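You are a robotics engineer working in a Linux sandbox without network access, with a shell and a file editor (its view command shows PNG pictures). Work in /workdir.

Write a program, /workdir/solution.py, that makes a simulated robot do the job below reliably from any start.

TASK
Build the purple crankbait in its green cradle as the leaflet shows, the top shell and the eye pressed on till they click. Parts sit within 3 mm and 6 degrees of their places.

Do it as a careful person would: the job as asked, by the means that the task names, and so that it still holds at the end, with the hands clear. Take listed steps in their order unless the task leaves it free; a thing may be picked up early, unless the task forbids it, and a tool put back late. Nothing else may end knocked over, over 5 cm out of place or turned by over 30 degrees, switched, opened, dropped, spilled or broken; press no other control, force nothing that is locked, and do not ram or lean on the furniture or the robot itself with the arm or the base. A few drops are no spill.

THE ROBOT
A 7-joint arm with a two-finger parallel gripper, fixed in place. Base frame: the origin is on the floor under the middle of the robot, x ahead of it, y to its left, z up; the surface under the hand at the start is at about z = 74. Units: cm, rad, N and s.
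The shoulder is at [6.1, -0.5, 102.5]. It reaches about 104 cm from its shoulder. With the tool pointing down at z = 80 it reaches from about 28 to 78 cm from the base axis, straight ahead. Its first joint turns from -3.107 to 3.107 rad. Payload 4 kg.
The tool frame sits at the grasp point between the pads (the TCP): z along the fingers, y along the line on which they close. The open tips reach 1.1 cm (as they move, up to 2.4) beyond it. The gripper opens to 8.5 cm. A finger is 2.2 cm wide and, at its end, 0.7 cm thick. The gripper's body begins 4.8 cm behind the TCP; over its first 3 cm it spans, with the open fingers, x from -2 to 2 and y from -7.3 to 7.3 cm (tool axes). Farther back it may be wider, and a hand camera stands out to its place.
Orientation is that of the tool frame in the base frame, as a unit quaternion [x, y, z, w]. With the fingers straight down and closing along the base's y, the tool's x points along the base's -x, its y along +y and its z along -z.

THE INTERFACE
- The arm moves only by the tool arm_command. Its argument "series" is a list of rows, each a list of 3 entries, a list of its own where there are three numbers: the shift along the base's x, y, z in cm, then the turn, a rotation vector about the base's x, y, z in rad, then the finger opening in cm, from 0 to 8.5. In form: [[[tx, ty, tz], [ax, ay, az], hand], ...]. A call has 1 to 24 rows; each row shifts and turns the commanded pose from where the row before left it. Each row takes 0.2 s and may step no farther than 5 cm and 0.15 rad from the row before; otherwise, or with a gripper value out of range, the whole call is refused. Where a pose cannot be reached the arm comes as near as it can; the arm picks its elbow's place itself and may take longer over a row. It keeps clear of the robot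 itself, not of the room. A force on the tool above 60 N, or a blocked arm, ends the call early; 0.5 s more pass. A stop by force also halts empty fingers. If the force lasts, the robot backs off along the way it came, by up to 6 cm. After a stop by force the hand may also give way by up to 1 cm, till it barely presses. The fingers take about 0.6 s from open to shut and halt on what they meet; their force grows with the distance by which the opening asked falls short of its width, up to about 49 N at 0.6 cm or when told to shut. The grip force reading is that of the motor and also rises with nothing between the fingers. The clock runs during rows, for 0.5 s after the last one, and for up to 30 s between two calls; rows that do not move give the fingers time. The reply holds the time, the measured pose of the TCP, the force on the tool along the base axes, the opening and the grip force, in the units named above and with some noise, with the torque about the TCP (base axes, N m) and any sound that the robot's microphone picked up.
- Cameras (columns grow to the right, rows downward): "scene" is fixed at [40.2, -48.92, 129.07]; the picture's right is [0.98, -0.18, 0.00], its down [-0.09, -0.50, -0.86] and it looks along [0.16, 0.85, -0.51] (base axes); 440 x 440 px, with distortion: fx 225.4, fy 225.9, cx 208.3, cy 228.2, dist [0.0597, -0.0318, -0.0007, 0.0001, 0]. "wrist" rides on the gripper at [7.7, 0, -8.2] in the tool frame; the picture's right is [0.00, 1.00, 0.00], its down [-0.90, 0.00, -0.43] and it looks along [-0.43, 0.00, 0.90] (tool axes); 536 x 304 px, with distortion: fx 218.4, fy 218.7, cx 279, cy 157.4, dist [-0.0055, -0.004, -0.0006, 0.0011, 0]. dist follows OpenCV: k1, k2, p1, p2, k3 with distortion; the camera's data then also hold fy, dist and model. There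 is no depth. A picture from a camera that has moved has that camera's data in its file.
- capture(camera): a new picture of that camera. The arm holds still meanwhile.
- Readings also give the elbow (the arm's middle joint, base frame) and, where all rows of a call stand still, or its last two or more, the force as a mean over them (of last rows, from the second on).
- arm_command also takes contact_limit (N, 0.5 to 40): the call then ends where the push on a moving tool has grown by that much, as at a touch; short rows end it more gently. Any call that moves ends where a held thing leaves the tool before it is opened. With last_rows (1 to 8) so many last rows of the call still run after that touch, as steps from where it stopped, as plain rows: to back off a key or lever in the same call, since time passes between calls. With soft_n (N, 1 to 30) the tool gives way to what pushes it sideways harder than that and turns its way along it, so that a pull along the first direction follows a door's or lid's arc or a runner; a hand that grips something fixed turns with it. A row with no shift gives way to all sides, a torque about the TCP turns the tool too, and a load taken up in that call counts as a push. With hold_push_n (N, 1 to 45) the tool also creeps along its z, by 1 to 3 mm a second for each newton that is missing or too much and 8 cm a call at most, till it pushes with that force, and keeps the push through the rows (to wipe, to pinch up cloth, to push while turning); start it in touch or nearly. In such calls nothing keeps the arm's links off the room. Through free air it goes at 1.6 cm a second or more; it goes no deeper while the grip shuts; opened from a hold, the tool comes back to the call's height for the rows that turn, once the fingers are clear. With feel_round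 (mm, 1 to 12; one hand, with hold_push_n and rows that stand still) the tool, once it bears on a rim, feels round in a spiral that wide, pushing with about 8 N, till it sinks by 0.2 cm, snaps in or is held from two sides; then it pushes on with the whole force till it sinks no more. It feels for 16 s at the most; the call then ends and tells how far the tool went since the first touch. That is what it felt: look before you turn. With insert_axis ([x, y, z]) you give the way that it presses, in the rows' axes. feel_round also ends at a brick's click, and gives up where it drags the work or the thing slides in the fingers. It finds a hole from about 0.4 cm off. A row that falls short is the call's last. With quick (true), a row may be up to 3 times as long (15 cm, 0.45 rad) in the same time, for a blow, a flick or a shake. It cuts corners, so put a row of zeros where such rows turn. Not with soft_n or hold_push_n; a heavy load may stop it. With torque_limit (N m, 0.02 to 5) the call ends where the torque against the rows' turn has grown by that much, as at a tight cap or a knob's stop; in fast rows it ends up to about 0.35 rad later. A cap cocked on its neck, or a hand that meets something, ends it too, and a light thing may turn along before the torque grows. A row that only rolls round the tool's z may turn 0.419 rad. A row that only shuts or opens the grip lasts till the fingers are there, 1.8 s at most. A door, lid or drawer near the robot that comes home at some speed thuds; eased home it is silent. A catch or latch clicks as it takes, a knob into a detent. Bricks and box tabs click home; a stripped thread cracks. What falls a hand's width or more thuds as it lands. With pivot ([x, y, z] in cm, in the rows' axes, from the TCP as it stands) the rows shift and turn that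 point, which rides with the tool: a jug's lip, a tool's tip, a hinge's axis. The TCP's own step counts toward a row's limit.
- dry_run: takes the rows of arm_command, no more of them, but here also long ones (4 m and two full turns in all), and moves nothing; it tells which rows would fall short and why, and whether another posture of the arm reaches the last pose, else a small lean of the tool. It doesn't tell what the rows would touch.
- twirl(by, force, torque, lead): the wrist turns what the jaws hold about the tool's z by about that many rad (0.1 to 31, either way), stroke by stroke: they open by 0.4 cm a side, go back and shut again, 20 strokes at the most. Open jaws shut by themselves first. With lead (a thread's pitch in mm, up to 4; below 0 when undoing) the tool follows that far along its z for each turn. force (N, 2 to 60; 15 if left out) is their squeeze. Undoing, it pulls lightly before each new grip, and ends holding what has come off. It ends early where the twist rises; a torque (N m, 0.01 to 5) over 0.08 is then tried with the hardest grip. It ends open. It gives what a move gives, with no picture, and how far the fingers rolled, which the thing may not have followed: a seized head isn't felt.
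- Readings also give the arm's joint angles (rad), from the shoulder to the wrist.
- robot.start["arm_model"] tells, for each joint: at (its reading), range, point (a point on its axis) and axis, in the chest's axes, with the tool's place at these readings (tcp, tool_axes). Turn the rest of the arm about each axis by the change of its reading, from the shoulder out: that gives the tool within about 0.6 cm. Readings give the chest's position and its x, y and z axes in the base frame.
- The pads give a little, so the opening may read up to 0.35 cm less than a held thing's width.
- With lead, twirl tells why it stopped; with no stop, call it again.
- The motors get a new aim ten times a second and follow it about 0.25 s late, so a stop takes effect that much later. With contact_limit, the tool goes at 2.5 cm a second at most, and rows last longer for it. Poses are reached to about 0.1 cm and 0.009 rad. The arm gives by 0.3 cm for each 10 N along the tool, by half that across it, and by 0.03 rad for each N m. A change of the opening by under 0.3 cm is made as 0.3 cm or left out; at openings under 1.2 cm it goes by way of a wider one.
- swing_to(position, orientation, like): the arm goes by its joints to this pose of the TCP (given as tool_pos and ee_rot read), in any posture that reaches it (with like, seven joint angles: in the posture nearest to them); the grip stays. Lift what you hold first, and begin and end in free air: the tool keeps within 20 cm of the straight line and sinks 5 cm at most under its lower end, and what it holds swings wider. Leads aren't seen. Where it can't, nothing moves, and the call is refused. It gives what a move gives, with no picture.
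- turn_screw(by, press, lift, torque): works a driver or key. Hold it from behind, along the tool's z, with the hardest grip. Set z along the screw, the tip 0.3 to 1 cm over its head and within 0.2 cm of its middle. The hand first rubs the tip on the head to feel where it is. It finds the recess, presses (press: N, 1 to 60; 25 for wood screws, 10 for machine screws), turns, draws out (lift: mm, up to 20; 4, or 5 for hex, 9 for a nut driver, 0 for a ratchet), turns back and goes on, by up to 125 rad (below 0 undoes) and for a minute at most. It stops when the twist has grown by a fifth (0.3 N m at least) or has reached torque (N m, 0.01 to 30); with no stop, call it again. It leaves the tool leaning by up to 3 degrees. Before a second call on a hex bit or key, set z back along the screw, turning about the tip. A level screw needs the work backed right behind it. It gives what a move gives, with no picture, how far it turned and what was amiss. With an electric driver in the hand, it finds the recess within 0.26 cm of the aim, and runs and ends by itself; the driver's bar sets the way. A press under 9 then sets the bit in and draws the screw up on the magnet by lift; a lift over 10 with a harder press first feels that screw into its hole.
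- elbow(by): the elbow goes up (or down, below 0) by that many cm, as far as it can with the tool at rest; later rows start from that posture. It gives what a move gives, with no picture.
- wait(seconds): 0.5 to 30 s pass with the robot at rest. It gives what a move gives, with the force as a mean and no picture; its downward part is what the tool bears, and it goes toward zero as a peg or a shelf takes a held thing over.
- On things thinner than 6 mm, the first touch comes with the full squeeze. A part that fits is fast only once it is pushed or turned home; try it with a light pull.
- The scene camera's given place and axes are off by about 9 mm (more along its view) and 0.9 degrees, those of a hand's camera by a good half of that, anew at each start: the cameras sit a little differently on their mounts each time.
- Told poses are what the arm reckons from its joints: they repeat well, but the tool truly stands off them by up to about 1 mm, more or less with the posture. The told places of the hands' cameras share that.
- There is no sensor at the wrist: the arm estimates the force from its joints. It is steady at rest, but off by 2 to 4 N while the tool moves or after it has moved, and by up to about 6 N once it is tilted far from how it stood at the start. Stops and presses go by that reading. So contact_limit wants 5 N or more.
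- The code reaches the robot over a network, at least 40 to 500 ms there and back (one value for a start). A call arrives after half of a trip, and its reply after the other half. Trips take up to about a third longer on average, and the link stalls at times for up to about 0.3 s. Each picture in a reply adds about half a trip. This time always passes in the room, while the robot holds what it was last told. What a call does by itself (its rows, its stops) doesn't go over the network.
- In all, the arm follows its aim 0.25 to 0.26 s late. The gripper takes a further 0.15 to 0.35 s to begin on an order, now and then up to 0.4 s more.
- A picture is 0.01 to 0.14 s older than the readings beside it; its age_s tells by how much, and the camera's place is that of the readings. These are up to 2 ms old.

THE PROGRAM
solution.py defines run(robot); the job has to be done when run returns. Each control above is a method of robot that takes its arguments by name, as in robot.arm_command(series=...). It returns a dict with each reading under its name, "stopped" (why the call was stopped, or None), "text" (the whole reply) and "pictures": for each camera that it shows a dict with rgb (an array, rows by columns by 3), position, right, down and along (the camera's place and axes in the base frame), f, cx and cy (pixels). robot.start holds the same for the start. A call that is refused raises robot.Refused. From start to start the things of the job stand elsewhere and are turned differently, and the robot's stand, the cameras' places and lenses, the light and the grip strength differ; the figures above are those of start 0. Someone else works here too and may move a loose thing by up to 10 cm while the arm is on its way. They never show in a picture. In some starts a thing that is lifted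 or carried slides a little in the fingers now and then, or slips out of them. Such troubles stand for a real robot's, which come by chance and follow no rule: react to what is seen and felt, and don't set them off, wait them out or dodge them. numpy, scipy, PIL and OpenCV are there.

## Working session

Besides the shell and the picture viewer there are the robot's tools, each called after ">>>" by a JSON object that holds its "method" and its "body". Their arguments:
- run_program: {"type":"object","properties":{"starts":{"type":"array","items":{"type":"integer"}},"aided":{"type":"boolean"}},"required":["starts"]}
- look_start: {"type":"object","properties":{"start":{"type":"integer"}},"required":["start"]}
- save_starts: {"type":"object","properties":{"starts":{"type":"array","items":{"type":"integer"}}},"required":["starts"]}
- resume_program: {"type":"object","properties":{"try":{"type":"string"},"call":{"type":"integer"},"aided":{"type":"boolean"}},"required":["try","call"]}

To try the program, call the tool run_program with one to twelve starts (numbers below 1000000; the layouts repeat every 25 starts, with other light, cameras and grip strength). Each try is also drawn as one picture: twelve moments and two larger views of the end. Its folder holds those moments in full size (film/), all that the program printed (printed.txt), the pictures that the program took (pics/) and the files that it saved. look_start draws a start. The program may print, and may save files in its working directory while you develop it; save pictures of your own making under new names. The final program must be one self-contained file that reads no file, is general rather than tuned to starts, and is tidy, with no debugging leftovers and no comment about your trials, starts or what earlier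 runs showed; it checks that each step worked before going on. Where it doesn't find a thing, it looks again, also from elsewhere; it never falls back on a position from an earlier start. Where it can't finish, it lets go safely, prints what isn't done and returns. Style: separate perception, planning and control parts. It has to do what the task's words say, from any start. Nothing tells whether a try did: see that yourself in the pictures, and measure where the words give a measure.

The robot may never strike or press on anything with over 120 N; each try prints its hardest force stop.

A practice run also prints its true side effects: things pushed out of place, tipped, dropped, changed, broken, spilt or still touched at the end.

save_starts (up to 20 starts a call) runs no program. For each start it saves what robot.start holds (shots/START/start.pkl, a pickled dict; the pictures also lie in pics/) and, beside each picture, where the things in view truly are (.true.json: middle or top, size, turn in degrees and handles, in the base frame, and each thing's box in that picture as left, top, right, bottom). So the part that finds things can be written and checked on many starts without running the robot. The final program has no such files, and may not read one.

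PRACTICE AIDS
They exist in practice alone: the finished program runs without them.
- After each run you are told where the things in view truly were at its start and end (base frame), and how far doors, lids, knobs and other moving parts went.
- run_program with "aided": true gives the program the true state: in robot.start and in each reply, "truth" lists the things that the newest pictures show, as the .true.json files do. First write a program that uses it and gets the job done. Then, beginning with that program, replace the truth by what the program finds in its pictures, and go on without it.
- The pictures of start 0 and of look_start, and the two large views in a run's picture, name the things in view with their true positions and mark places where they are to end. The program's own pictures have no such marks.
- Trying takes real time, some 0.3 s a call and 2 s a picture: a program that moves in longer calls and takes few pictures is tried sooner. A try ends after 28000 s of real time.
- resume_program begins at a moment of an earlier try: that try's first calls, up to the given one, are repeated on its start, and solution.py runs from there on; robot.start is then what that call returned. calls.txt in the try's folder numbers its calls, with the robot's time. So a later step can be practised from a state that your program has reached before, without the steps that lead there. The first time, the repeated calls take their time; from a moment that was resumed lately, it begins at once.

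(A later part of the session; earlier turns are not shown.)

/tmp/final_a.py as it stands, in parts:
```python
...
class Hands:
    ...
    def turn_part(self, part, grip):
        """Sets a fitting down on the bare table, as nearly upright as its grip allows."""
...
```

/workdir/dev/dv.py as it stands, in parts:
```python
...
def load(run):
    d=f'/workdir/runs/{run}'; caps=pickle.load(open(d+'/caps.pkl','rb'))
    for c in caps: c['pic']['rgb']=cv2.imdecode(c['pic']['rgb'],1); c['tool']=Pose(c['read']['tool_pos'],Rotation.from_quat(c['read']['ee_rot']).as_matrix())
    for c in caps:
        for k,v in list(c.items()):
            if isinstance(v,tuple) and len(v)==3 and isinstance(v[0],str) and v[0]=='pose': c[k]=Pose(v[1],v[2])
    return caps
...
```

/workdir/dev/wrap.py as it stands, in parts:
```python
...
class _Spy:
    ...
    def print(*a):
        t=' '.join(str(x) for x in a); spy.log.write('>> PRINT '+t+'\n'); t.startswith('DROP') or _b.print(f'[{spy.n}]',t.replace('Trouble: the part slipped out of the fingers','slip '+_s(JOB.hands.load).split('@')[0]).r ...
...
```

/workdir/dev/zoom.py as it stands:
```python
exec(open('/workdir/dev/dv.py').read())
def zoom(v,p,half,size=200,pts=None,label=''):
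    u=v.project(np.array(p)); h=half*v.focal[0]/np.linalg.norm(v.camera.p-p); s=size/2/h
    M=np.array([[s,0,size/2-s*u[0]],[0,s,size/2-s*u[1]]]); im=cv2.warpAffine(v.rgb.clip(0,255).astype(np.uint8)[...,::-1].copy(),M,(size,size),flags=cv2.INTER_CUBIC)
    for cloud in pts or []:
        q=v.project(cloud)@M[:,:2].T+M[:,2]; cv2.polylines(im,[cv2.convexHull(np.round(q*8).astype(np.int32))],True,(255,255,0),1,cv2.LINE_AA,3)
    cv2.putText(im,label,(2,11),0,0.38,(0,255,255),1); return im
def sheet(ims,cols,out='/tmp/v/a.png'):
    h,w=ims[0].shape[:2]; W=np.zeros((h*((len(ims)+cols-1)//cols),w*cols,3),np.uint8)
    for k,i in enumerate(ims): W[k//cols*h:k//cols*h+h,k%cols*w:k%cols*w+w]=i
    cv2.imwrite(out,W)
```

```bash
cd /workdir && cat dev/wrap.py; cat dev/tr.sh; cat dev/z1.py; ls runs/037_start115/pics | head -8; cat runs/037_start115/pics/$(ls runs/037_start115/pics | grep json | sed -n 50p)
```

```text
import pickle as _pickle, traceback as _tb, time as _time, builtins as _b
np.set_printoptions(suppress=True, precision=2, linewidth=170)
Pose.tilt=property(lambda s: np.arccos(np.clip(s.R[2,2],-1,1)))
def show(p): return '%s y%.0f p%.0f r%.0f'%(np.round(p.p,2),p.yaw/DEG,np.arcsin(np.clip(p.R[2,0],-1,1))/DEG,np.arctan2(p.R[2,1],p.R[2,2])/DEG)
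def _s(x):
    if isinstance(x,Pose): return show(x)
    if isinstance(x,(Thing,Kind)): return x.name
    if isinstance(x,Part): return x.kind.name+('@'+show(x.astray) if x.astray else '')
    if isinstance(x,Grip): return 'Grip(c%.1f d%d %s w%.2f s%.2f hold %s)'%(x.cost,x.doubts,show(x.tool),x.width,x.span,show(x.hold.inverse()))
    if isinstance(x,Sighting): return 'S(%.2f %s)'%(x.score,show(x.pose))
    if isinstance(x,Fit): return 'Fit(%.2f %d %s)'%(x.share,x.count,show(x.pose))
    if isinstance(x,(float,np.floating)): return '%.2f'%x
    if isinstance(x,(bool,np.bool_,int)) or x is None or isinstance(x,np.ndarray) and x.size<7: return str(x)
    if isinstance(x,list) and x and isinstance(x[0],(Sighting,Fit)): return ' '.join(_s(y) for y in x[:3])
    return '.'
STACK=[]
def _trace(cls,*names,enter=False):
    for name in names:
        def mk(f,name):
            def g(self,*a,**k):
                head='  '*len(STACK)+name+'('+', '.join(_s(x) for x in a)+')'
                if enter: SPY.log.write('>> '+head+'\n')
                STACK.append(name+' '+next((_s(x).split('@')[0] for x in a if isinstance(x,(Thing,Kind,Part))),'')); t=_time.process_time()
                try: r=f(self,*a,**k)
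                finally: STACK.pop()
                if not enter or r is not None: SPY.log.write('>> %s = %s [%.1fs]\n'%(head,_s(r),_time.process_time()-t))
                return r
            return g
        setattr(cls,name,mk(getattr(cls,name),name))
_trace(Job,'survey','seat_open_shell','seat_fitting','found_in_seat','fittings_sit_well','lay_top_shell','press_top_shell','press_eye',enter=True)
_trace(Job,'sits_in'); _trace(Hands,'set_aside','turn_part',enter=True); _trace(Hands,'_grasp_shell','take_part','bring','_touch_down','feel')
_trace(Eyes,'find','find_part','find_shell_board',enter=True); _trace(Eyes,'_sightings','_bears_fittings','shows_seated','track','held_shell'); _trace(Planner,'seating_grip','turning_grip','moving_grip','bare_spot'); _trace(Arm,'press')
def _quiet(cls,name,parents):
    f=getattr(cls,name)
    def g(self,*a,**k):
        r=f(self,*a,**k)
        if STACK and STACK[-1].split()[0] in parents: SPY.log.write('>> %s%s %s %s d%s\n'%('  '*len(STACK),name,self.name,_s(r),a[1].step_to(r.pose)))
        return r
    setattr(cls,name,g)
_quiet(Thing,'fit',('track','held_shell','find')); _trace(Thing,'candidates'); _quiet(Kind,'refine',('shows_seated','take_part','fittings_sit_well','_bears_fittings'))
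class _Spy:
    def __init__(s, robot):
        s._r=robot; s.start=robot.start; s.Refused=robot.Refused; s.caps=[]; s.last=robot.start; s.n=0; s.log=open('log.txt','w'); s.truth=robot.start.get('truth')
    def __getattr__(s, name):
        f=getattr(s._r,name)
        def g(**kw):
            try: r=f(**kw)
            except s._r.Refused as e:
                s.log.write(f'   REFUSED {name} {e}\n'); raise
            s.n+=1
            if name=='capture':
                p=dict(r['pictures'][kw['camera']]); p['rgb']=cv2.imencode('.png',np.asarray(p['rgb']))[1]
                s.truth=r.get('truth')
                s.caps.append(dict(n=s.n,cam=kw['camera'],pic=p,truth=r.get('truth'),read={k:v for k,v in s.last.items() if k not in('pictures','truth','text')}))
                note(tag='/'.join(x.strip() for x in STACK),mount=JOB.eyes.mount,white=JOB.eyes.white,**{k.name:v for k,v in JOB.site.at.items()})
                s.log.write(f'{s.n} capture #{len(s.caps)-1}\n')
            elif 'tool_pos' in r:
                s.last=r
                known=('time_s','tool_pos','ee_rot','contact_force','moment','finger_gap','gripper_force','joint','elbow','chest')
                extra=[l for l in r['text'].split('\n') if not l.startswith(known)]
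                o={k:v for k,v in kw.items() if k not in('series','like','position','orientation')}
                if 'series' in kw: o['d']=np.round(np.sum([x[0] for x in kw['series']],0),2).tolist(); o['g']=round(kw['series'][-1][2],2)
                s.log.write(f"{s.n} {name[:5]} t{r['time_s']} {o} p{r['tool_pos']} F{r['contact_force']} gap {r['finger_gap']}/{r['gripper_force']} q3 {r['joint angles'][2]} q7 {r['joint angles'][6]} {' | '.join(x[:130] for x in extra)}\n")
            s.log.flush()
            return r
        return g
_run=run; _init=Job.__init__
def _new(self,robot):
    global JOB
    JOB=self; _init(self,robot)
Job.__init__=_new
def run(robot):
    global print, SPY
    SPY=spy=_Spy(robot)
    def print(*a):
        t=' '.join(str(x) for x in a); spy.log.write('>> PRINT '+t+'\n'); t.startswith('DROP') or _b.print(f'[{spy.n}]',t.replace('Trouble: the part slipped out of the fingers','slip '+_s(JOB.hands.load).split('@')[0]).replace('Trouble: ',''),end='; ')
    try: _run(spy)
    except Exception: _b.print(_tb.format_exc()[-900:]); spy.log.write('>> CRASH '+_tb.format_exc())
    finally: _pickle.dump(spy.caps,open('caps.pkl','wb')); spy.log.close()
def note(**kw): SPY.caps[-1].update({k:(('pose',v.p,v.R) if isinstance(v,Pose) else v) for k,v in kw.items()})
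#!/bin/bash
# tr.sh run from to [regex] : trace lines between two call numbers
awk -v a=$2 -v b=$3 '/^[0-9]/{n=$1} n>=a && n<=b' /workdir/runs/$1/log.txt | sed -e "s/'contact_limit'/CL/; s/stopped in row \([0-9]*\): the force on the tool changed.*/TOUCH/; s/mean force.*//; s/ q3 .* q7 [-0-9.]*//; s/arm_c t[0-9.]* //; s/'//g; s/  */ /g; s/\[0\.[0-9]s\]//; s/^>> //" | grep -E "${4:-^[a-zA-Z_]|TOUCH}" | cut -c1-${5:-200}
# z1.py run call x y half [n] : zooms of the last n captures before a call
exec(open('/workdir/dev/zoom.py').read())
ims=[]
for a in sys.argv[1:]:
    run,call,x,y,z,half,n=a.split(','); caps=[c for c in load(run) if c['n']<=int(call)][-int(n):]
    ims+=[zoom(view(c),np.array([x,y,z],float),float(half),260,label='%s #%d'%(run[-7:],c['n'])) for c in caps]
    print([(t['name'][:12],t['centre'],t['yaw'],t['tilt'],t['foot_top_z']) for t in caps[-1]['truth'] or [] if np.hypot(t['centre'][0]-float(x),t['centre'][1]-float(y))<2.5 and max(t['size'])<18])
sheet(ims,min(len(ims),6 if len(ims)%3==0 else 4))
000_scene.json
000_scene.png
000_wrist.json
000_wrist.png
003_wrist.json
003_wrist.png
005_wrist.json
005_wrist.png
{"position": [63.38, 21.28, 112.09], "right": [0.3473, -0.9378, -0.0009], "down": [-0.9297, -0.3442, -0.1308], "along": [0.1222, 0.0463, -0.9915], "f": 218.4, "cx": 279.0, "cy": 157.4, "fy": 218.7, "dist": [-0.0055, -0.004, -0.0006, 0.0011, 0], "model": "radial", "age_s": 0.035}
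```

```bash
cd /workdir && ls dev; cat dev/o_drop.py
```

```text
ba.py
crop.py
dv.py
ed.py
lg.sh
mk.sh
mont.py
o1.py
o2.py
o_calm.py
o_drop.py
o_end.py
o_pitch.py
o_turn.py
off.py
old_parts.py
prof.py
slides.py
state.py
t1.py
t10.py
t11.py
t12.py
t13.py
t14.py
t15.py
t16.py
t17.py
t2.py
t3.py
t4.py
t5.py
t6.py
t7.py
t8.py
t9.py
tags.py
tr.sh
where.py
wrap.py
x1.py
x10.py
x11.py
x12.py
x2.py
x3.py
x4.py
x5.py
x6.py
x7.py
x8.py
x9.py
xlib.py
z1.py
zoom.py

_follow=Arm.follow; _due={}; _rng=[]
DROP=globals().get('DROP',{'open shell':.5,'top shell':1,'ballast':.5,'rattle ball':.35,'swivel':.5,'diving lip':1,'eye':1})
def _f(self,poses,**options):
    load=JOB.hands.load
    if not _rng: _rng.append(np.random.default_rng(int(abs(np.asarray(SPY.start['pictures']['scene']['rgb']).sum()))))
    if self.held_width is not None and not options and load is not None:
        name=load.kind.name if isinstance(load,Part) else load.name
        if id(load) not in _due: _due[id(load)]=_rng[0].integers(3,22) if _rng[0].random()<DROP.get(name,0) else 10**9
        k=_due[id(load)]; _due[id(load)]-=len(poses)
        if k<len(poses):
            _due[id(load)]=10**9
            if k: _follow(self,poses[:k])
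            saved,w=self.opening,self.held_width; self.held_width=None; self.opening=min(8.5,self.gap+1.0)
            _follow(self,(poses[k:]+poses[-1:])[:2]); print('DROP',name,np.round(self.pose.p,1))
            _follow(self,[self.aim]*2); self.opening,self.held_width=saved,w
            _follow(self,[self.aim]*3)
            poses=poses[k+2:] or poses[-1:]
    return _follow(self,poses,**options)
Arm.follow=_f
Arm.wait=lambda self,s: None
Job.MOST_TROUBLES=30
```

```bash
cd /workdir && cat src/65_eyes.py src/38_site.py
```

```text
class Eyes:
    """Takes the hand camera to where it sees things, and notes in the site where they are."""

    # Places to look at, from a first guess: the turn round the shoulder and the way outward.
    SWEEP = [(0, 0), (0.3, 10), (-0.3, 10), (0, -15), (0.7, 0), (-0.7, 0), (1.2, 0), (-1.2, 0)]
    PART_SWEEP = [(0, 0), (0, -22), (0.4, 0), (-0.4, 0), (0, 20), (0.55, -22), (-0.55, -22), (0.8, 0), (-0.8, 0),
                  (0.35, 20), (-0.35, 20), (1.1, -22), (-1.1, -22), (0.7, 20), (-0.7, 20), (1.2, 0), (-1.2, 0)]

    def __init__(self, robot, arm, site):
        self.robot, self.arm, self.site, self.kinematics = robot, arm, site, arm.kinematics
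        self.mount = self.white = None
        self.calibrated = False

    def look(self):
        picture = self.robot.capture(camera="wrist")["pictures"]["wrist"]
        if self.mount is None:
            self.mount, self.white = self.arm.pose.inverse() * told_camera(picture), white_point(picture)
        return View(picture, self.white, self.arm.pose, self.mount, self.arm.gap)

    def beside(self, point, aside, outward=0.0):
        """The place on the table that is turned round the shoulder and moved outward from a point."""
        return self.kinematics.place(self.kinematics.azimuth(point) + aside,
                                     self.kinematics.radius(point) + outward, TABLE)

    def toward(self, point, most):
        """A point's azimuth, but at most so far from the cradle's: farther aside there may be walls."""
        middle = self.kinematics.azimuth(self.site.at[CRADLE].p if self.calibrated else point)
        return np.clip(self.kinematics.azimuth(point), middle - most, middle + most)

    def overview(self, point, height=27):
        """A view of the table round a point, from high up."""
        azimuth, radius = self.toward(point, 0.85), self.kinematics.radius(point)
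        place = self.kinematics.place(azimuth, np.clip(radius - height / 3, 40, 64), TABLE + height)
        self.arm.go(Pose(place, hand_axes(azimuth, np.interp(radius, [35, 52], [5, 33]) * DEG)))
        return self.look()

    def table_view(self, point):
        """A view of the table between the robot and the cradle, to the side of a point."""
        azimuth = self.toward(point, 0.2)
        self.arm.go(Pose(self.kinematics.place(azimuth, 45, TABLE + 25), hand_axes(azimuth, 15 * DEG)))
        return self.look()

    def close_views(self, point):
        """Views of a point from three sides; where there is no room for that, from three places in front."""
        azimuth, radius = self.kinematics.azimuth(point), self.kinematics.radius(point)
        over = self.kinematics.place(azimuth, max(radius, 33), max(TABLE + 8.8, point[2] + 5.5))
        poses = [Pose(over, hand_axes(azimuth + twist)) for twist in (-2, 0, 2)]
        if self.site.by_leaflet(point) or self.kinematics.spare_reach(poses[0]) < -2:
            over = over - max(6, self.site.by_leaflet(point)) * direction(azimuth)
            poses = [Pose(over + aside * direction(azimuth + np.pi / 2), hand_axes(azimuth, 35 * DEG))
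                     for aside in (-7, 0, 7)]
        views = []
        for pose in poses[::-1] if self.arm.joints[6] > 0 else poses:
            pose = self.kinematics.within_reach(pose)
            if views:
                self.arm.travel(pose)
            else:
                self.arm.go(pose)
            views.append(self.look())
        return views

    def calibrate(self):
        """Finds the cradle, and measures on it how the hand camera sits."""
        picture = self.robot.start["pictures"]["scene"]
        guesses = CRADLE.guesses(View(picture, white_point(picture)), self.kinematics.place(0, 30, TABLE), 80)
        self.find(CRADLE, guesses[0][1].p if guesses else self.beside(self.arm.pose.p, 0, 20))
        cradle = self.site.at[CRADLE]
        azimuth = self.kinematics.azimuth(cradle.p)
        over = self.kinematics.place(azimuth, self.kinematics.radius(cradle.p) - 2, self.arm.SAFE_Z)
        side, views = direction(azimuth + np.pi / 2), [self.look()]
        for shift, twist, pitch in [(-11, 0, 25), (11, 0, 25), (0, 0, 0), (0, 120, 0), (0, -120, 0)]:
            self.arm.go(Pose(over + shift * side, hand_axes(azimuth + twist * DEG, pitch * DEG)))
            views.append(self.look())
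        mount, fit = calibrate_mount(views, self.mount, cradle)
        if not fit.good():
            raise Trouble("the views of the cradle do not agree")
        self.mount, self.calibrated = mount, True
        self.site.update(CRADLE, fit.pose)

    def find(self, thing, near):
        """Searches from high up, first near a point, and takes what two views agree on."""
        known = self.site.at.get(thing)
        for aside, outward in self.SWEEP:
            centre = self.beside(near, aside, outward)
            view = self.overview(centre)
            fits = [thing.fit([view], known)] if known else []
            if not fits or not fits[0].good(0.7):
                fits += thing.candidates(view, centre, thing.search_radius)
            for fit in sorted(fits, key=lambda fit: -fit.merit):
                if fit.good(thing.least_share - 0.05):
                    views = [view, self.overview(self.beside(fit.pose.p, -0.12))]
                    fit = thing.fit(views, fit.pose)
                    if fit.good(thing.least_share) and (thing is not BOARD or self._bears_fittings(views, fit.pose)):
                        return self.site.update(thing, fit.pose)
        raise Trouble(f"the {thing.name} was not found")

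    def _bears_fittings(self, views, pose):
        """Tells the fittings board from other boards: it is near its last place, or the fittings are on it."""
        known = self.site.at.get(BOARD)
        if known and known.distance(pose) < 15 and known.angle(pose) < 0.75:
            return True
        return np.median([part.kind.check(views, pose * part.home).score for part in self.site.parts[-5:]]) > 0.12

    def find_shell_board(self, near):
        """Notes where the empty board is, against which a fallen part may have rolled."""
        views = [self.overview(self.beside(near, aside, -8)) for aside in (0.1, -0.1)]
        fits = [SHELL_BOARD.fit(views, fit.pose) for view in views
                for fit in SHELL_BOARD.candidates(view, near, SHELL_BOARD.search_radius)]
        fits = [fit for fit in fits
                if fit.good(SHELL_BOARD.least_share) and fit.pose.distance(self.site.at[BOARD]) > 18]
        if fits:
            self.site.update(SHELL_BOARD, max(fits, key=lambda fit: fit.merit).pose)

    def track(self, thing, view, spread=None):
        """Measures a thing anew in a close view. False if it is not where it was."""
        fit = thing.fit([view], self.site.at[thing], 0.6, spread)
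        if fit.good(thing.least_share, 25):
            self.site.update(thing, fit.pose)
        return fit.good(thing.least_share, 25)

    def held_shell(self, shell, view, guesses, spread=IN_FINGERS):
        """A held shell's pose in the tool frame. The shell is then hidden in the view."""
        fit = max((shell.fit([view], view.tool * guess, 0.7, spread) for guess in guesses), key=lambda fit: fit.share)
        if not fit.good(0.45, 25):
            raise Trouble(f"the {shell.name} is not seen in the fingers")
        view.hide(fit.pose(shell.solids[0]))
        return view.tool.inverse() * fit.pose

    def shows_seated(self, kind, pose):
        """Whether close views show a fitting at the pose of its seat."""
        views = self.close_views(pose.p)
        sighting = kind.refine(views, pose, [0.2, 0.2, 0.1, 0.05, 0.05, 0.08])
        if kind is SWIVEL and kind.check(views, pose * Pose.level(0, 0, 0, np.pi)).score > sighting.score:
            return False
        return sighting.score > kind.sure and level_distance(sighting.pose.p, pose.p) < 0.3

    def find_part(self, part):
        """Searches for a fitting that has gone astray, in ever wider circles."""
        best = Sighting(0, None)
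        for count, place in enumerate(self._likely_places(part)):
            best = best_first([best] + self._close_sightings(part, place))[0]
            if best.score > part.kind.sure * (1 if count < 4 else 0.82):
                break
        if best.score < 0.6 * part.kind.sure:
            part.not_at, part.vain_searches = [], part.vain_searches + 1
            raise (Trouble if part.vain_searches < 2 else Hopeless)(f"the {part.kind.name} was not found")
        part.astray, part.dimly_seen = best.pose, best.score < 1.1 * part.kind.sure

    def _close_sightings(self, part, place):
        """What close views show round a place. A part at the rim of these is looked at again."""
        found = self._sightings(part, self.close_views(place), place, 4.5, 0.2)
        if found and found[0].score > 0.8 * part.kind.sure and level_distance(found[0].pose.p, place) > 3:
            return self._sightings(part, self.close_views(found[0].pose.p), found[0].pose.p, 3, 0.2)
        return found

    def _likely_places(self, part):
        """Yields where a part was left, then what wide views suggest, and the lure, on which they show little."""
        last, places = np.r_[part.astray.p[:2], min(part.astray.p[2], TABLE + 4)], []
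        yield last
        for aside, outward in self.PART_SWEEP:
            centre = self.beside(last, aside, outward)
            views = [self.overview(self.beside(centre, side), 20) for side in (-0.13, 0.13)]
            for sighting in self._sightings(part, views, centre, 19, 0.3):
                place = sighting.pose.p
                if sighting.score > 0.45 * part.kind.sure and all(level_distance(place, p) > 2 for p in places):
                    places.append(place)
                    yield place
            if aside == outward == 0:
                yield from self.site.at[OPEN_SHELL](box((-6, 0, 6), (0,), (0,)))

    def _sightings(self, part, views, centre, radius, spacing):
        """Where views may show a part within a radius of a centre, the likeliest first."""
        found = part.kind.search(views, self.site.ground(part, centre, radius, spacing))
        found += [part.kind.check(views, pose).favoured() for pose in self.site.made_places(part)
                  if level_distance(pose.p, centre) < radius]
        return best_first(sighting for sighting in found
                          if self.site.may_be_at(part, sighting.pose.p) and not self.site.sunk(part, sighting.pose))


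class Part:
    """A fitting. It is at its home on the board, astray where it was last known, or in a seat."""

    def __init__(self, kind, home):
        self.kind, self.home = kind, home
        self.astray = self.seat = None
        self.failed_grips, self.not_at = [], []
        self.attempts = self.vain_searches = 0
        self.dimly_seen = False

    def note_miss(self, place, axes):
        """Notes a grip that failed. If that happens again where the part is only dimly seen, it is not there."""
        self.failed_grips.append(Pose(place, axes))
        if self.dimly_seen and sum(level_distance(place, grip.p) < 0.4 for grip in self.failed_grips) > 1:
            self.not_at.append(place)


class Relief:
    """The height of the table and of convex solids on it, round a centre."""

    def __init__(self, solids, centre, radius, cell=0.05):
        self.origin, self.cell = centre[:2] - radius, cell
        self.heights = np.full([int(2 * radius / cell) + 1] * 2, TABLE, np.float32)
        for solid in sorted(solids, key=lambda solid: solid[:, 2].max()):
            cv2.fillConvexPoly(self.heights, cv2.convexHull(self._cells(solid)), float(solid[:, 2].max()))

    def _cells(self, points):
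        return np.round((points[..., :2] - self.origin) / self.cell).astype(np.int32)

    def grown(self, by):
        """Makes all solids wider, and returns the relief."""
        size = 2 * int(round(by / self.cell)) + 1
        self.heights = cv2.dilate(self.heights, cv2.getStructuringElement(cv2.MORPH_ELLIPSE, (size, size)))
        return self

    def under(self, points):
        cells = self._cells(points).clip(0, len(self.heights) - 1)
        return self.heights[cells[..., 1], cells[..., 0]]

    def clearance(self, points):
        """How far the lowest of some points is above the relief."""
        return (points[..., 2] - self.under(points)).min(-1)


class Site:
    """What is known of the work place: where the things are, and how far the job has come."""

    def __init__(self):
        self.at = {}
        self.parts = [Part(kind, home) for kind, home in HOMES]
        self.face_z = None  # the felt height of the open shell's face, once it is in the cradle
        self.top_laid = self.top_pressed = self.eye_pressed = False

    @property
    def shell_seated(self):
        return self.face_z is not None

    @property
    def lure(self):
        """The shell by which the lure is seen."""
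        return TOP_SHELL if self.top_laid else OPEN_SHELL

    def update(self, thing, pose):
        """Notes a thing's pose; what lies under the lure has gone along with it."""
        if thing is self.lure and self.shell_seated:
            pose = Pose.level(*pose.p[:2], self.face_z, pose.yaw)
            self.at[OPEN_SHELL], self.at[CRADLE] = pose, pose * SHELL_IN_CRADLE.inverse()
        self.at[thing] = pose

    def left_at(self, load, point):
        """Notes where a shell or a fitting left the fingers."""
        if isinstance(load, Part):
            load.astray, load.seat, load.not_at = Pose(point), None, []
        else:
            self.at[load] = Pose(np.r_[point[:2], TABLE + load.frame_z], self.at[load].R)

    def top_shell_in_the_way(self):
        """Whether the top shell lies loose on the cradle or on the fittings board."""
        points = self.at[TOP_SHELL](SHELL_DOME)
        plates = [self.at[thing](thing.solids[0]) for thing in (CRADLE, BOARD) if thing in self.at]
        return self.shell_seated and not self.top_laid and np.any(Relief(plates, points[0], 20).under(points) > TABLE)

    def pose_of(self, part):
        if part.seat is not None:
            return self.at[self.lure] * part.seat
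        return part.astray or self.at[BOARD] * part.home

    def free_seats(self, kind):
        return [seat for seat in SEATS[kind] if all(part.seat is not seat for part in self.parts)]

    def fixtures(self):
        """The big things, as convex solids."""
        return [pose(solid) for thing, pose in self.at.items() for solid in thing.solids]

    def obstacles(self, but=None):
        """All known solids, but for one part."""
        return self.fixtures() + [self.pose_of(part)(feature.cloud) for part in self.parts if part is not but
                                  for feature in part.kind.features]

    def ground(self, part, centre, radius, spacing):
        """Points round a centre on which a fallen part may lie."""
        steps = np.arange(-radius, radius, spacing)
        points = centre + box(steps, steps, (0,))
        points[:, 2] = Relief(self.fixtures(), centre, radius).under(points)
        return points[(level_distance(points, centre) < radius) & self.may_be_at(part, points)]

    def may_be_at(self, part, points):
        """Which points are neither ruled out for a part nor taken by one that looks like it."""
        kinds = GREY_KINDS if part.kind in GREY_KINDS else [part.kind]
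        taken = [self.pose_of(other).p for other in self.parts if other.kind in kinds and other.astray is None]
        return np.all([level_distance(points, place) > 0.9 for place in taken + part.not_at], axis=0)

    def sunk(self, part, pose):
        """Whether a part at a pose would be inside of what it lies on, or of the leaflet."""
        cloud = pose(part.kind.cloud)
        floor = Relief(self.fixtures(), pose.p, 6).under(cloud).min()
        return cloud[:, 2].min() < floor - (0.25 if floor < self.face_z - 0.1 else 1.0) or self.by_leaflet(pose.p) > 17

    def made_places(self, part):
        """The poses of the stands and free seats that are made for a part's kind."""
        return ([self.at[BOARD] * home for kind, home in HOMES if kind is part.kind]
                + [self.at[self.lure] * seat for seat in self.free_seats(part.kind)])

    def by_leaflet(self, point):
        """How far a point is into the space behind the cradle, where the leaflet leans."""
        cradle = self.at[CRADLE].p
        behind, aside, _ = Pose.level(*cradle, heading(cradle)).inverse()(point)
        return max(0, behind - 8 + 0.3 * max(0, abs(aside) - 12)) * (abs(aside) < 38)

    def overhangs_leaflet(self, point, body):
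        """Whether a body that works at a point might meet the leaflet, if that stood right behind it."""
        outward = (body - point) @ direction(heading(self.at[CRADLE].p))
        return self.by_leaflet(point) > 0 and np.any(outward > 0.5 * (body[:, 2] - TABLE))

    def undone(self):
        """The steps that are still to do, in words."""
        steps = [("the open shell is not in the cradle", self.shell_seated)]
        steps += [(f"one {part.kind.name} is not in its seat", part.seat is not None) for part in self.parts]
        steps += [("the top shell is not pressed on", self.top_pressed),
                  ("the eye is not pressed in", self.eye_pressed)]
        return [words for words, done in steps if not done]
```

```bash
cd /workdir && cat dev/state.py dev/o1.py dev/o_turn.py | head -60; cat dev/mont.py; python - <<'E'
import json,glob
for f in sorted(glob.glob('/workdir/runs/037_start115/pics/*wrist.json')):
    d=json.load(open(f)); n=int(f.split('/')[-1][:3])
    if n>300: print(n,d['position'],end='; ')
E
```

```text
# usage: state.py run call  -> python source with the last known state before that call
import sys
exec(open('/workdir/dev/dv.py').read())
caps=[c for c in load(sys.argv[1]) if c['n']<=int(sys.argv[2])]
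P=lambda p:'Pose(%s,%s)'%(p.p.tolist(),p.R.tolist())
def last(k,tag=''): 
    return next((c[k] for c in reversed(caps) if k in c and tag in c.get('tag','')),None)
print('S_MOUNT=',P(last('mount'))); print('S_WHITE=np.array(%s)'%last('white').tolist())
print('S_FIT=',P(last('fit')))
if last('H2') is not None: print('S_H=',P(last('H2')))
import sys; sys.path.insert(0,'dev')
from off import *
caps=pickle.load(open('runs/004_start21/caps.pkl','rb'))
C=np.array([-0.3349, -0.2182, -0.256, -0.0004, 0.0011, -0.0006])
vs=[V(c['pictures']['wrist'],C) for c in caps]
def fr(yaw): a=np.radians(yaw); return np.array([np.cos(a),np.sin(a),0]),np.array([-np.sin(a),np.cos(a),0])
def avg(ids,o,yaw,xr,yr,res):
    ex,ey=fr(yaw); A=0;W=0
    for i in ids:
        im,m=vs[i].ortho(o,ex,ey,xr,yr,res); A=A+im*m[...,None].astype(float); W=W+m[...,None]
    return A/np.maximum(W,1)
def sweep(ids,o,yaw,xr,yr,zs):
    ex,ey=fr(yaw); out=[]
    for z in zs:
        L=[]
        for i in ids:
            im,m=vs[i].ortho([o[0],o[1],z],ex,ey,xr,yr,0.04)
            if m.all():
                g=im.astype(np.float32).mean(2); g=g-cv2.GaussianBlur(g,(0,0),5); L.append((g/np.linalg.norm(g)).ravel())
        L=np.array(L); n=len(L); out.append(((L@L.T).sum()-n)/max(n*n-n,1))
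    return round(zs[int(np.argmax(out))],2),round(max(out),2),n
if __name__=='__main__':
    zs=np.arange(74,78,0.02); c=(55.7,-4.8)
    print('label',sweep(range(12),c,-116,(-4,4),(-5.8,-4.6),zs))
    print('plate corner',sweep(range(12),c,-116,(-13,-11),(4,7),zs))
    print('block top',sweep(range(12),c,-116,(5,10),(2.5,4),zs))
    print('floor',sweep(range(12),c,-116,(-6.5,-5),(-2,-1),zs))
    print('shell',sweep(range(12,24),(58.2,24.1),-93,(-4,3),(-2,2),zs))
    print('shell label',sweep(range(12,24),(62.7,23.9),-93,(-3,3),(-10.8,-9),zs))
    print('fit label',sweep(range(36,48),(55.7,-33.5),-82,(-3,3),(-10.8,-9),zs))
    for x in (-6.2,-4.6,-2.6,-0.8,1,2.6,4.4): print('top',x,sweep(range(12,36),(67.7,23.6),-93,(x-.7,x+.7),(-1,1.3),zs))
    xr,yr,res=(-13.5,13.5),(-7.5,7.5),1/60
    a=grid(np.clip(avg([1,2,7,0],[55.7,-4.8,76.4],-116,xr,yr,res)*1.4,0,255),xr,yr,res)
    xr,yr,res=(-9,9),(-3,3),1/90
    b=grid(avg(range(13,22),[58.2,24.1,77.2],-93,xr,yr,res),xr,yr,res)
    c=grid(avg([24,25,26],[67.7,23.6,77.15],-93,xr,yr,res),xr,yr,res)
    cv2.imwrite('/tmp/a.png',np.vstack([a,b,c])[...,::-1])

def _build(self):
    self.survey()
    site,hands,arm,planner,eyes=self.site,self.hands,self.arm,self.planner,self.eyes
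    site.face_z=77.2
    eye=site.parts[-1]; eye.astray=site.pose_of(eye)
    results={}; n=0; last=None
    k=arm.kinematics; az=k.azimuth(site.at[CRADLE].p)+0.33
    for step in range(75):
      try:
        hands.empty()
        eyes.find_part(eye); eye.failed_grips=[]
        tilt=round(np.arccos(eye.astray.R[2,2].clip(-1,1))/DEG)
import sys,cv2,numpy as np
# usage: mont.py out cols scale rot files...
out,cols,sc,rot=sys.argv[1],int(sys.argv[2]),float(sys.argv[3]),int(sys.argv[4])
ims=[cv2.imread(f) for f in sys.argv[5:]]
ims=[cv2.resize(np.rot90(i,rot),None,fx=sc,fy=sc,interpolation=cv2.INTER_CUBIC if sc>1 else cv2.INTER_AREA) for i in ims]
h=max(i.shape[0] for i in ims); w=max(i.shape[1] for i in ims)
W=np.zeros((h*((len(ims)+cols-1)//cols),w*cols,3),np.uint8)
for k,(i,f) in enumerate(zip(ims,sys.argv[5:])):
    i=i.copy(); cv2.putText(i,f.split('/')[-1][:-4],(2,12),0,0.4,(0,255,255),1)
    W[k//cols*h:k//cols*h+i.shape[0],k%cols*w:k%cols*w+i.shape[1]]=i
cv2.imwrite(out,W)
301 [61.56, -42.39, 90.8]; 312 [54.23, -23.51, 90.98]; 326 [50.72, -22.43, 90.96]; 328 [63.28, -19.36, 90.92]; 330 [55.18, -9.21, 90.94]; 335 [58.2, -43.61, 90.77]; 353 [63.38, 21.28, 112.09]; 355 [65.55, 14.32, 112.08]; 357 [50.93, -8.63, 112.07]; 359 [49.59, -14.16, 112.06]; 361 [53.22, -34.11, 112.01]; 363 [48.93, -39.48, 112.14]; 366 [54.27, 23.31, 112.07]; 368 [58.01, 13.19, 112.1]; 371 [65.32, -23.42, 94.7]; 373 [61.97, -29.56, 94.68]; 375 [58.65, -35.73, 94.68]; 379 [57.6, -37.44, 94.04]; 381 [61.04, -31.34, 94.04]; 383 [64.54, -25.19, 94.05]; 387 [52.61, -19.25, 108.9]; 405 [40.07, -10.2, 90.9]; 407 [46.37, -21.58, 91.06]; 409 [33.54, -22.6, 91.09]; 412 [52.62, -19.26, 108.94]; 436 [31.14, -35.44, 90.96]; 438 [43.83, -38.2, 90.97]; 440 [41.17, -25.58, 90.92]; 443 [52.59, -19.23, 108.95];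 458 [63.42, 21.37, 112.12]; 460 [65.6, 14.28, 112.09]; 462 [50.86, -8.73, 112.14]; 464 [49.6, -14.14, 112.13]; 466 [53.33, -34.21, 112.1]; 468 [48.9, -39.6, 112.12]; 470 [53.2, 23.32, 112.07]; 472 [56.93, 13.35, 112.08]; 476 [41.22, -19.51, 91.72]; 478 [45.26, -31.71, 91.7]; 480 [32.46, -30.3, 91.74]; 484 [37.2, -28.2, 90.98]; 486 [50.18, -28.14, 91.0]; 488 [44.68, -16.4, 90.91]; 491 [52.66, -19.17, 108.88]; 513 [37.41, -16.65, 90.93]; 515 [49.91, -13.15, 90.95]; 518 [41.45, -3.33, 90.97]; 521 [53.44, -17.02, 108.94]; 538 [63.37, 21.41, 112.12]; 540 [65.58, 14.24, 112.12]; 542 [51.07, -8.8, 112.09]; 544 [49.62, -14.02, 112.12]; 546 [53.35, -34.15, 112.06]; 548 [48.87, -39.5, 112.06]; 550 [53.24, 23.23, 112.05]; 552 [56.95, 13.36, 112.09]; 555 [41.59, -23.81, 91.73]; 557 [44.83, -36.41, 91.75]; 559 [32.1, -34.03, 91.72]; 562 [52.54, -19.2, 108.91]; 583 [35.6, -19.8, 91.0]; 585 [48.3, -17.45, 91.05]; 587 [40.91, -6.86, 91.05]; 591 [52.67, -19.16, 108.87]; 605 [63.37, 21.27, 112.06]; 607 [65.66, 14.3, 112.06]; 609 [51.0, -8.68, 112.09]; 611 [49.69, -14.07, 112.09]; 613 [53.31, -34.16, 112.03]; 615 [48.85, -39.44, 112.04]; 617 [53.2, 23.31, 112.09]; 619 [56.94, 13.35, 112.09]; 623 [41.21, -12.1, 91.71]; 625 [47.18, -23.55, 91.76]; 627 [34.23, -24.22, 91.72]; 631 [31.28, -21.53, 90.92]; 633 [44.22, -20.57, 90.95]; 635 [37.92, -9.22, 90.94]; 638 [52.61, -19.19, 108.9]; 661 [31.11, -35.39, 91.01]; 663 [43.84, -38.23, 90.99]; 665 [41.12, -25.56, 90.97]; 668 [52.59, -19.19, 108.89]; 692 [40.03, -10.28, 91.0]; 694 [46.34, -21.54, 90.98]; 696 [33.4, -22.6, 90.96]; 699 [52.6, -19.2, 108.9]; 717 [31.2, -35.41, 90.98]; 719 [43.89, -38.14, 90.89]; 721 [41.07, -25.49, 90.96]; 724 [52.55, -19.25, 108.95]; 742 [33.47, -22.52, 90.94]; 744 [46.42, -21.55, 90.95]; 746 [40.12, -10.21, 90.99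]; 749 [52.59, -19.21, 108.95]; 772 [31.22, -35.37, 90.95]; 774 [43.84, -38.19, 90.95]; 776 [41.2, -25.58, 90.97]; 779 [52.65, -19.16, 108.92]; 796 [33.43, -22.57, 90.97]; 799 [46.4, -21.54, 90.97]; 801 [39.98, -10.26, 90.93]; 
```

```bash
cd /workdir && grep -c "turn_part(diving lip" runs/*/log.txt | grep -v ":0"; for r in $(grep -l "turn_part(diving lip" runs/*/log.txt | tail -12); do echo $r; grep -E "^>> +turn_part\(diving lip" $r | cut -c1-230; tail -c 200 $(dirname $r)/printed.txt; echo; done
```

```text
runs/026_start16/log.txt:1
runs/026_start19/log.txt:3
runs/027_start14/log.txt:5
runs/027_start22/log.txt:1
runs/027_start24/log.txt:1
runs/029_start20/log.txt:1
runs/029_start23/log.txt:6
runs/029_start27/log.txt:1
runs/029_start28/log.txt:2
runs/026_start16/log.txt
>>   turn_part(diving lip@[ 74.86 -29.07  74.15] y-57 p0 r90, Grip(c20.0 d0 [-0.7   1.89  0.12] y-90 p58 r-180 w6.40 s7.70 hold [-0.7   1.89  0.12] y-90 p58 r-180))
   83.8]
[666] Trouble: the part slipped out of the fingers
[709] Trouble: the fingers shut to 0.96 cm on a part 1.30 cm wide
[739] Trouble: the arm fell short of a pose
[817] The crankbait is built.

runs/026_start19/log.txt
>>   turn_part(diving lip@[ 48.16 -53.36  75.28] y65 p0 r90, Grip(c16.4 d0 [-0.7   1.8   0.06] y-90 p-70 r0 w6.40 s7.70 hold [-0.7  -1.8  -0.06] y90 p70 r-180))
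>>   turn_part(diving lip@[ 32.77 -37.28  74.15] y129 p0 r90, Grip(c11.3 d0 [-0.7   1.85  0.38] y-90 p50 r180 w6.40 s7.70 hold [-0.7   1.85  0.38] y-90 p50 r180))
>>   turn_part(diving lip@[ 37.63 -32.26  74.15] y120 p0 r90, Grip(c11.3 d0 [-0.7   1.85  0.38] y-90 p50 r180 w6.40 s7.70 hold [-0.7   1.85  0.38] y-90 p50 r180))
OP top shell [ 71.7 -27.7  83.5]
[609] Trouble: the part slipped out of the fingers
[675] DROP eye [ 37.1 -57.6  83.8]
[677] Trouble: the part slipped out of the fingers
[796] The crankbait is built.

runs/027_start14/log.txt
>>   turn_part(diving lip@[ 65.6  -15.2   74.63] y-56 p-12 r92, Grip(c25.0 d0 [-1.25  1.66 -0.7 ] y-156 p-60 r-69 w6.08 s7.38 hold [-1.25 -1.66  0.7 ] y156 p60 r111))
>>   turn_part(diving lip@[ 65.92 -15.96  74.46] y-63 p-10 r87, Grip(c28.4 d0 [-1.26  1.86  0.72] y-157 p61 r-110 w6.08 s6.78 hold [-1.26  1.86  0.72] y-157 p61 r-110))
>>   turn_part(diving lip@[ 66.57 -16.13  74.43] y-55 p-10 r87, Grip(c40.5 d0 [-0.11  2.07 -0.13] y-172 p-35 r-85 w4.91 s5.61 hold [-0.11 -2.07  0.13] y172 p35 r95))
>>   turn_part(diving lip@[ 66.16 -16.3   74.15] y-51 p0 r90, Grip(c48.8 d0 [-0.23  2.02  0.  ] y0 p-0 r90 w4.00 s5.30 hold [-0.23  2.02  0.  ] y0 p-0 r90))
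>>   turn_part(diving lip@[42.65 -9.84 74.15] y15 p0 r90, Grip(c11.7 d0 [-0.7   1.89  0.12] y-90 p58 r180 w6.40 s7.70 hold [-0.7   1.89  0.12] y-90 p58 r180))
 DROP top shell [65.6 31.  83.5]
[644] Trouble: the part slipped out of the fingers
[716] DROP eye [ 61.2 -12.3  84. ]
[718] Trouble: the part slipped out of the fingers
[811] The crankbait is built.

runs/027_start22/log.txt
>>   turn_part(diving lip@[52.58 -2.48 75.32] y-54 p0 r90, Grip(c11.9 d0 [-0.7   1.88  0.25] y-90 p54 r-180 w6.40 s7.70 hold [-0.7   1.88  0.25] y-90 p54 r-180))
 found
[2021] Trouble: the top shell was not found
[2037] Trouble: the top shell was not found
[2037] Not done: one eye is not in its seat; the top shell is not pressed on; the eye is not pressed in.

runs/027_start24/log.txt
>>   turn_part(diving lip@[ 68.85 -12.79  75.46] y-4 p0 r90, Grip(c11.3 d0 [-0.7   1.85  0.38] y-90 p50 r-180 w6.40 s7.70 hold [-0.7   1.85  0.38] y-90 p50 r-180))
03] DROP top shell [58.2 39.8 83.4]
[705] Trouble: the part slipped out of the fingers
[786] DROP eye [55.1 10.1 84.3]
[788] Trouble: the part slipped out of the fingers
[944] The crankbait is built.

runs/029_start20/log.txt
>>   turn_part(diving lip@[ 43.72 -53.83  76.3 ] y-13 p-0 r-69, Grip(c5.3 d0 [-0.7  -1.43  0.78] y90 p45 r-180 w6.40 s7.70 hold [-0.7  -1.43  0.78] y90 p45 r-180))
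st; [345] slip rattle ball; [411] slip swivel; [483] slip swivel; [591] slip diving lip; [887] the top shell cannot be gripped; [1014] slip top shell; [1088] slip eye; [1204] The crankbait is built.; 
runs/029_start23/log.txt
>>   turn_part(diving lip@[ 24.86 -67.62  75.69] y15 p-9 r88, Grip(c5.6 d0 [-1.05  1.27 -0.47] y16 p75 r84 w6.55 s7.85 hold [-1.05  1.27 -0.47] y16 p75 r84))
>>   turn_part(diving lip@[ 25.98 -67.34  75.34] y20 p0 r90, Grip(c7.1 d0 [-0.86  1.52 -0.42] y-0 p70 r90 w6.56 s7.86 hold [-0.86  1.52 -0.42] y-0 p70 r90))
>>   turn_part(diving lip@[ 25.96 -67.48  75.39] y5 p0 r90, Grip(c6.5 d0 [-0.51  1.55 -0.41] y-180 p65 r-90 w6.47 s7.77 hold [-0.51  1.55 -0.41] y-180 p65 r-90))
>>   turn_part(diving lip@[ -2.12 -61.92  74.15] y31 p0 r90, Grip(c11.7 d0 [-0.7   1.85 -0.38] y-90 p-50 r0 w6.40 s7.70 hold [-0.7  -1.85  0.38] y90 p50 r-180))
>>   turn_part(diving lip@[ -6.95 -57.26  74.15] y32 p0 r90, Grip(c11.6 d0 [-0.7   1.85 -0.38] y-90 p-50 r0 w6.40 s7.70 hold [-0.7  -1.85  0.38] y90 p50 r-180))
>>   turn_part(diving lip@[  1.29 -59.35  74.15] y179 p0 r90, Grip(c12.1 d0 [-0.7   1.85  0.38] y-90 p50 r-180 w6.40 s7.70 hold [-0.7   1.85  0.38] y-90 p50 r-180))
pped in row 15: the arm was blocked; the commanded pose is now the measured one; [1777] a eye cannot be brought into its seat; [1778] Not done: one eye is not in its seat; the eye is not pressed in.; 
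runs/029_start27/log.txt
>>   turn_part(diving lip@[ 44.41 -56.79  76.01] y26 p1 r111, Grip(c6.1 d0 [-0.7   1.48 -0.69] y-90 p-49 r0 w6.40 s7.70 hold [-0.7  -1.48  0.69] y90 p49 r-180))
el; [390] the fittings board is not where it was; [452] slip diving lip; [552] slip top shell; [629] slip eye; [711] the fingers shut to 0.67 cm on a part 1.30 cm wide; [802] The crankbait is built.; 
runs/029_start28/log.txt
>>   turn_part(diving lip@[ 24.72 -64.45  75.37] y11 p0 r90, Grip(c12.1 d0 [-0.7   1.85 -0.38] y-90 p-50 r0 w6.40 s7.70 hold [-0.7  -1.85  0.38] y90 p50 r-180))
>>   turn_part(diving lip@[  9.1  -61.37  74.98] y171 p-13 r-79, Grip(c12.0 d0 [-0.7  -1.81  0.02] y90 p59 r180 w6.40 s7.10 hold [-0.7  -1.81  0.02] y90 p59 r180))
l; [137] slip ballast; [200] slip rattle ball; [317] slip swivel; [396] slip swivel; [483] slip diving lip; [525] slip diving lip; [640] slip top shell; [720] slip eye; [834] The crankbait is built.; 
```

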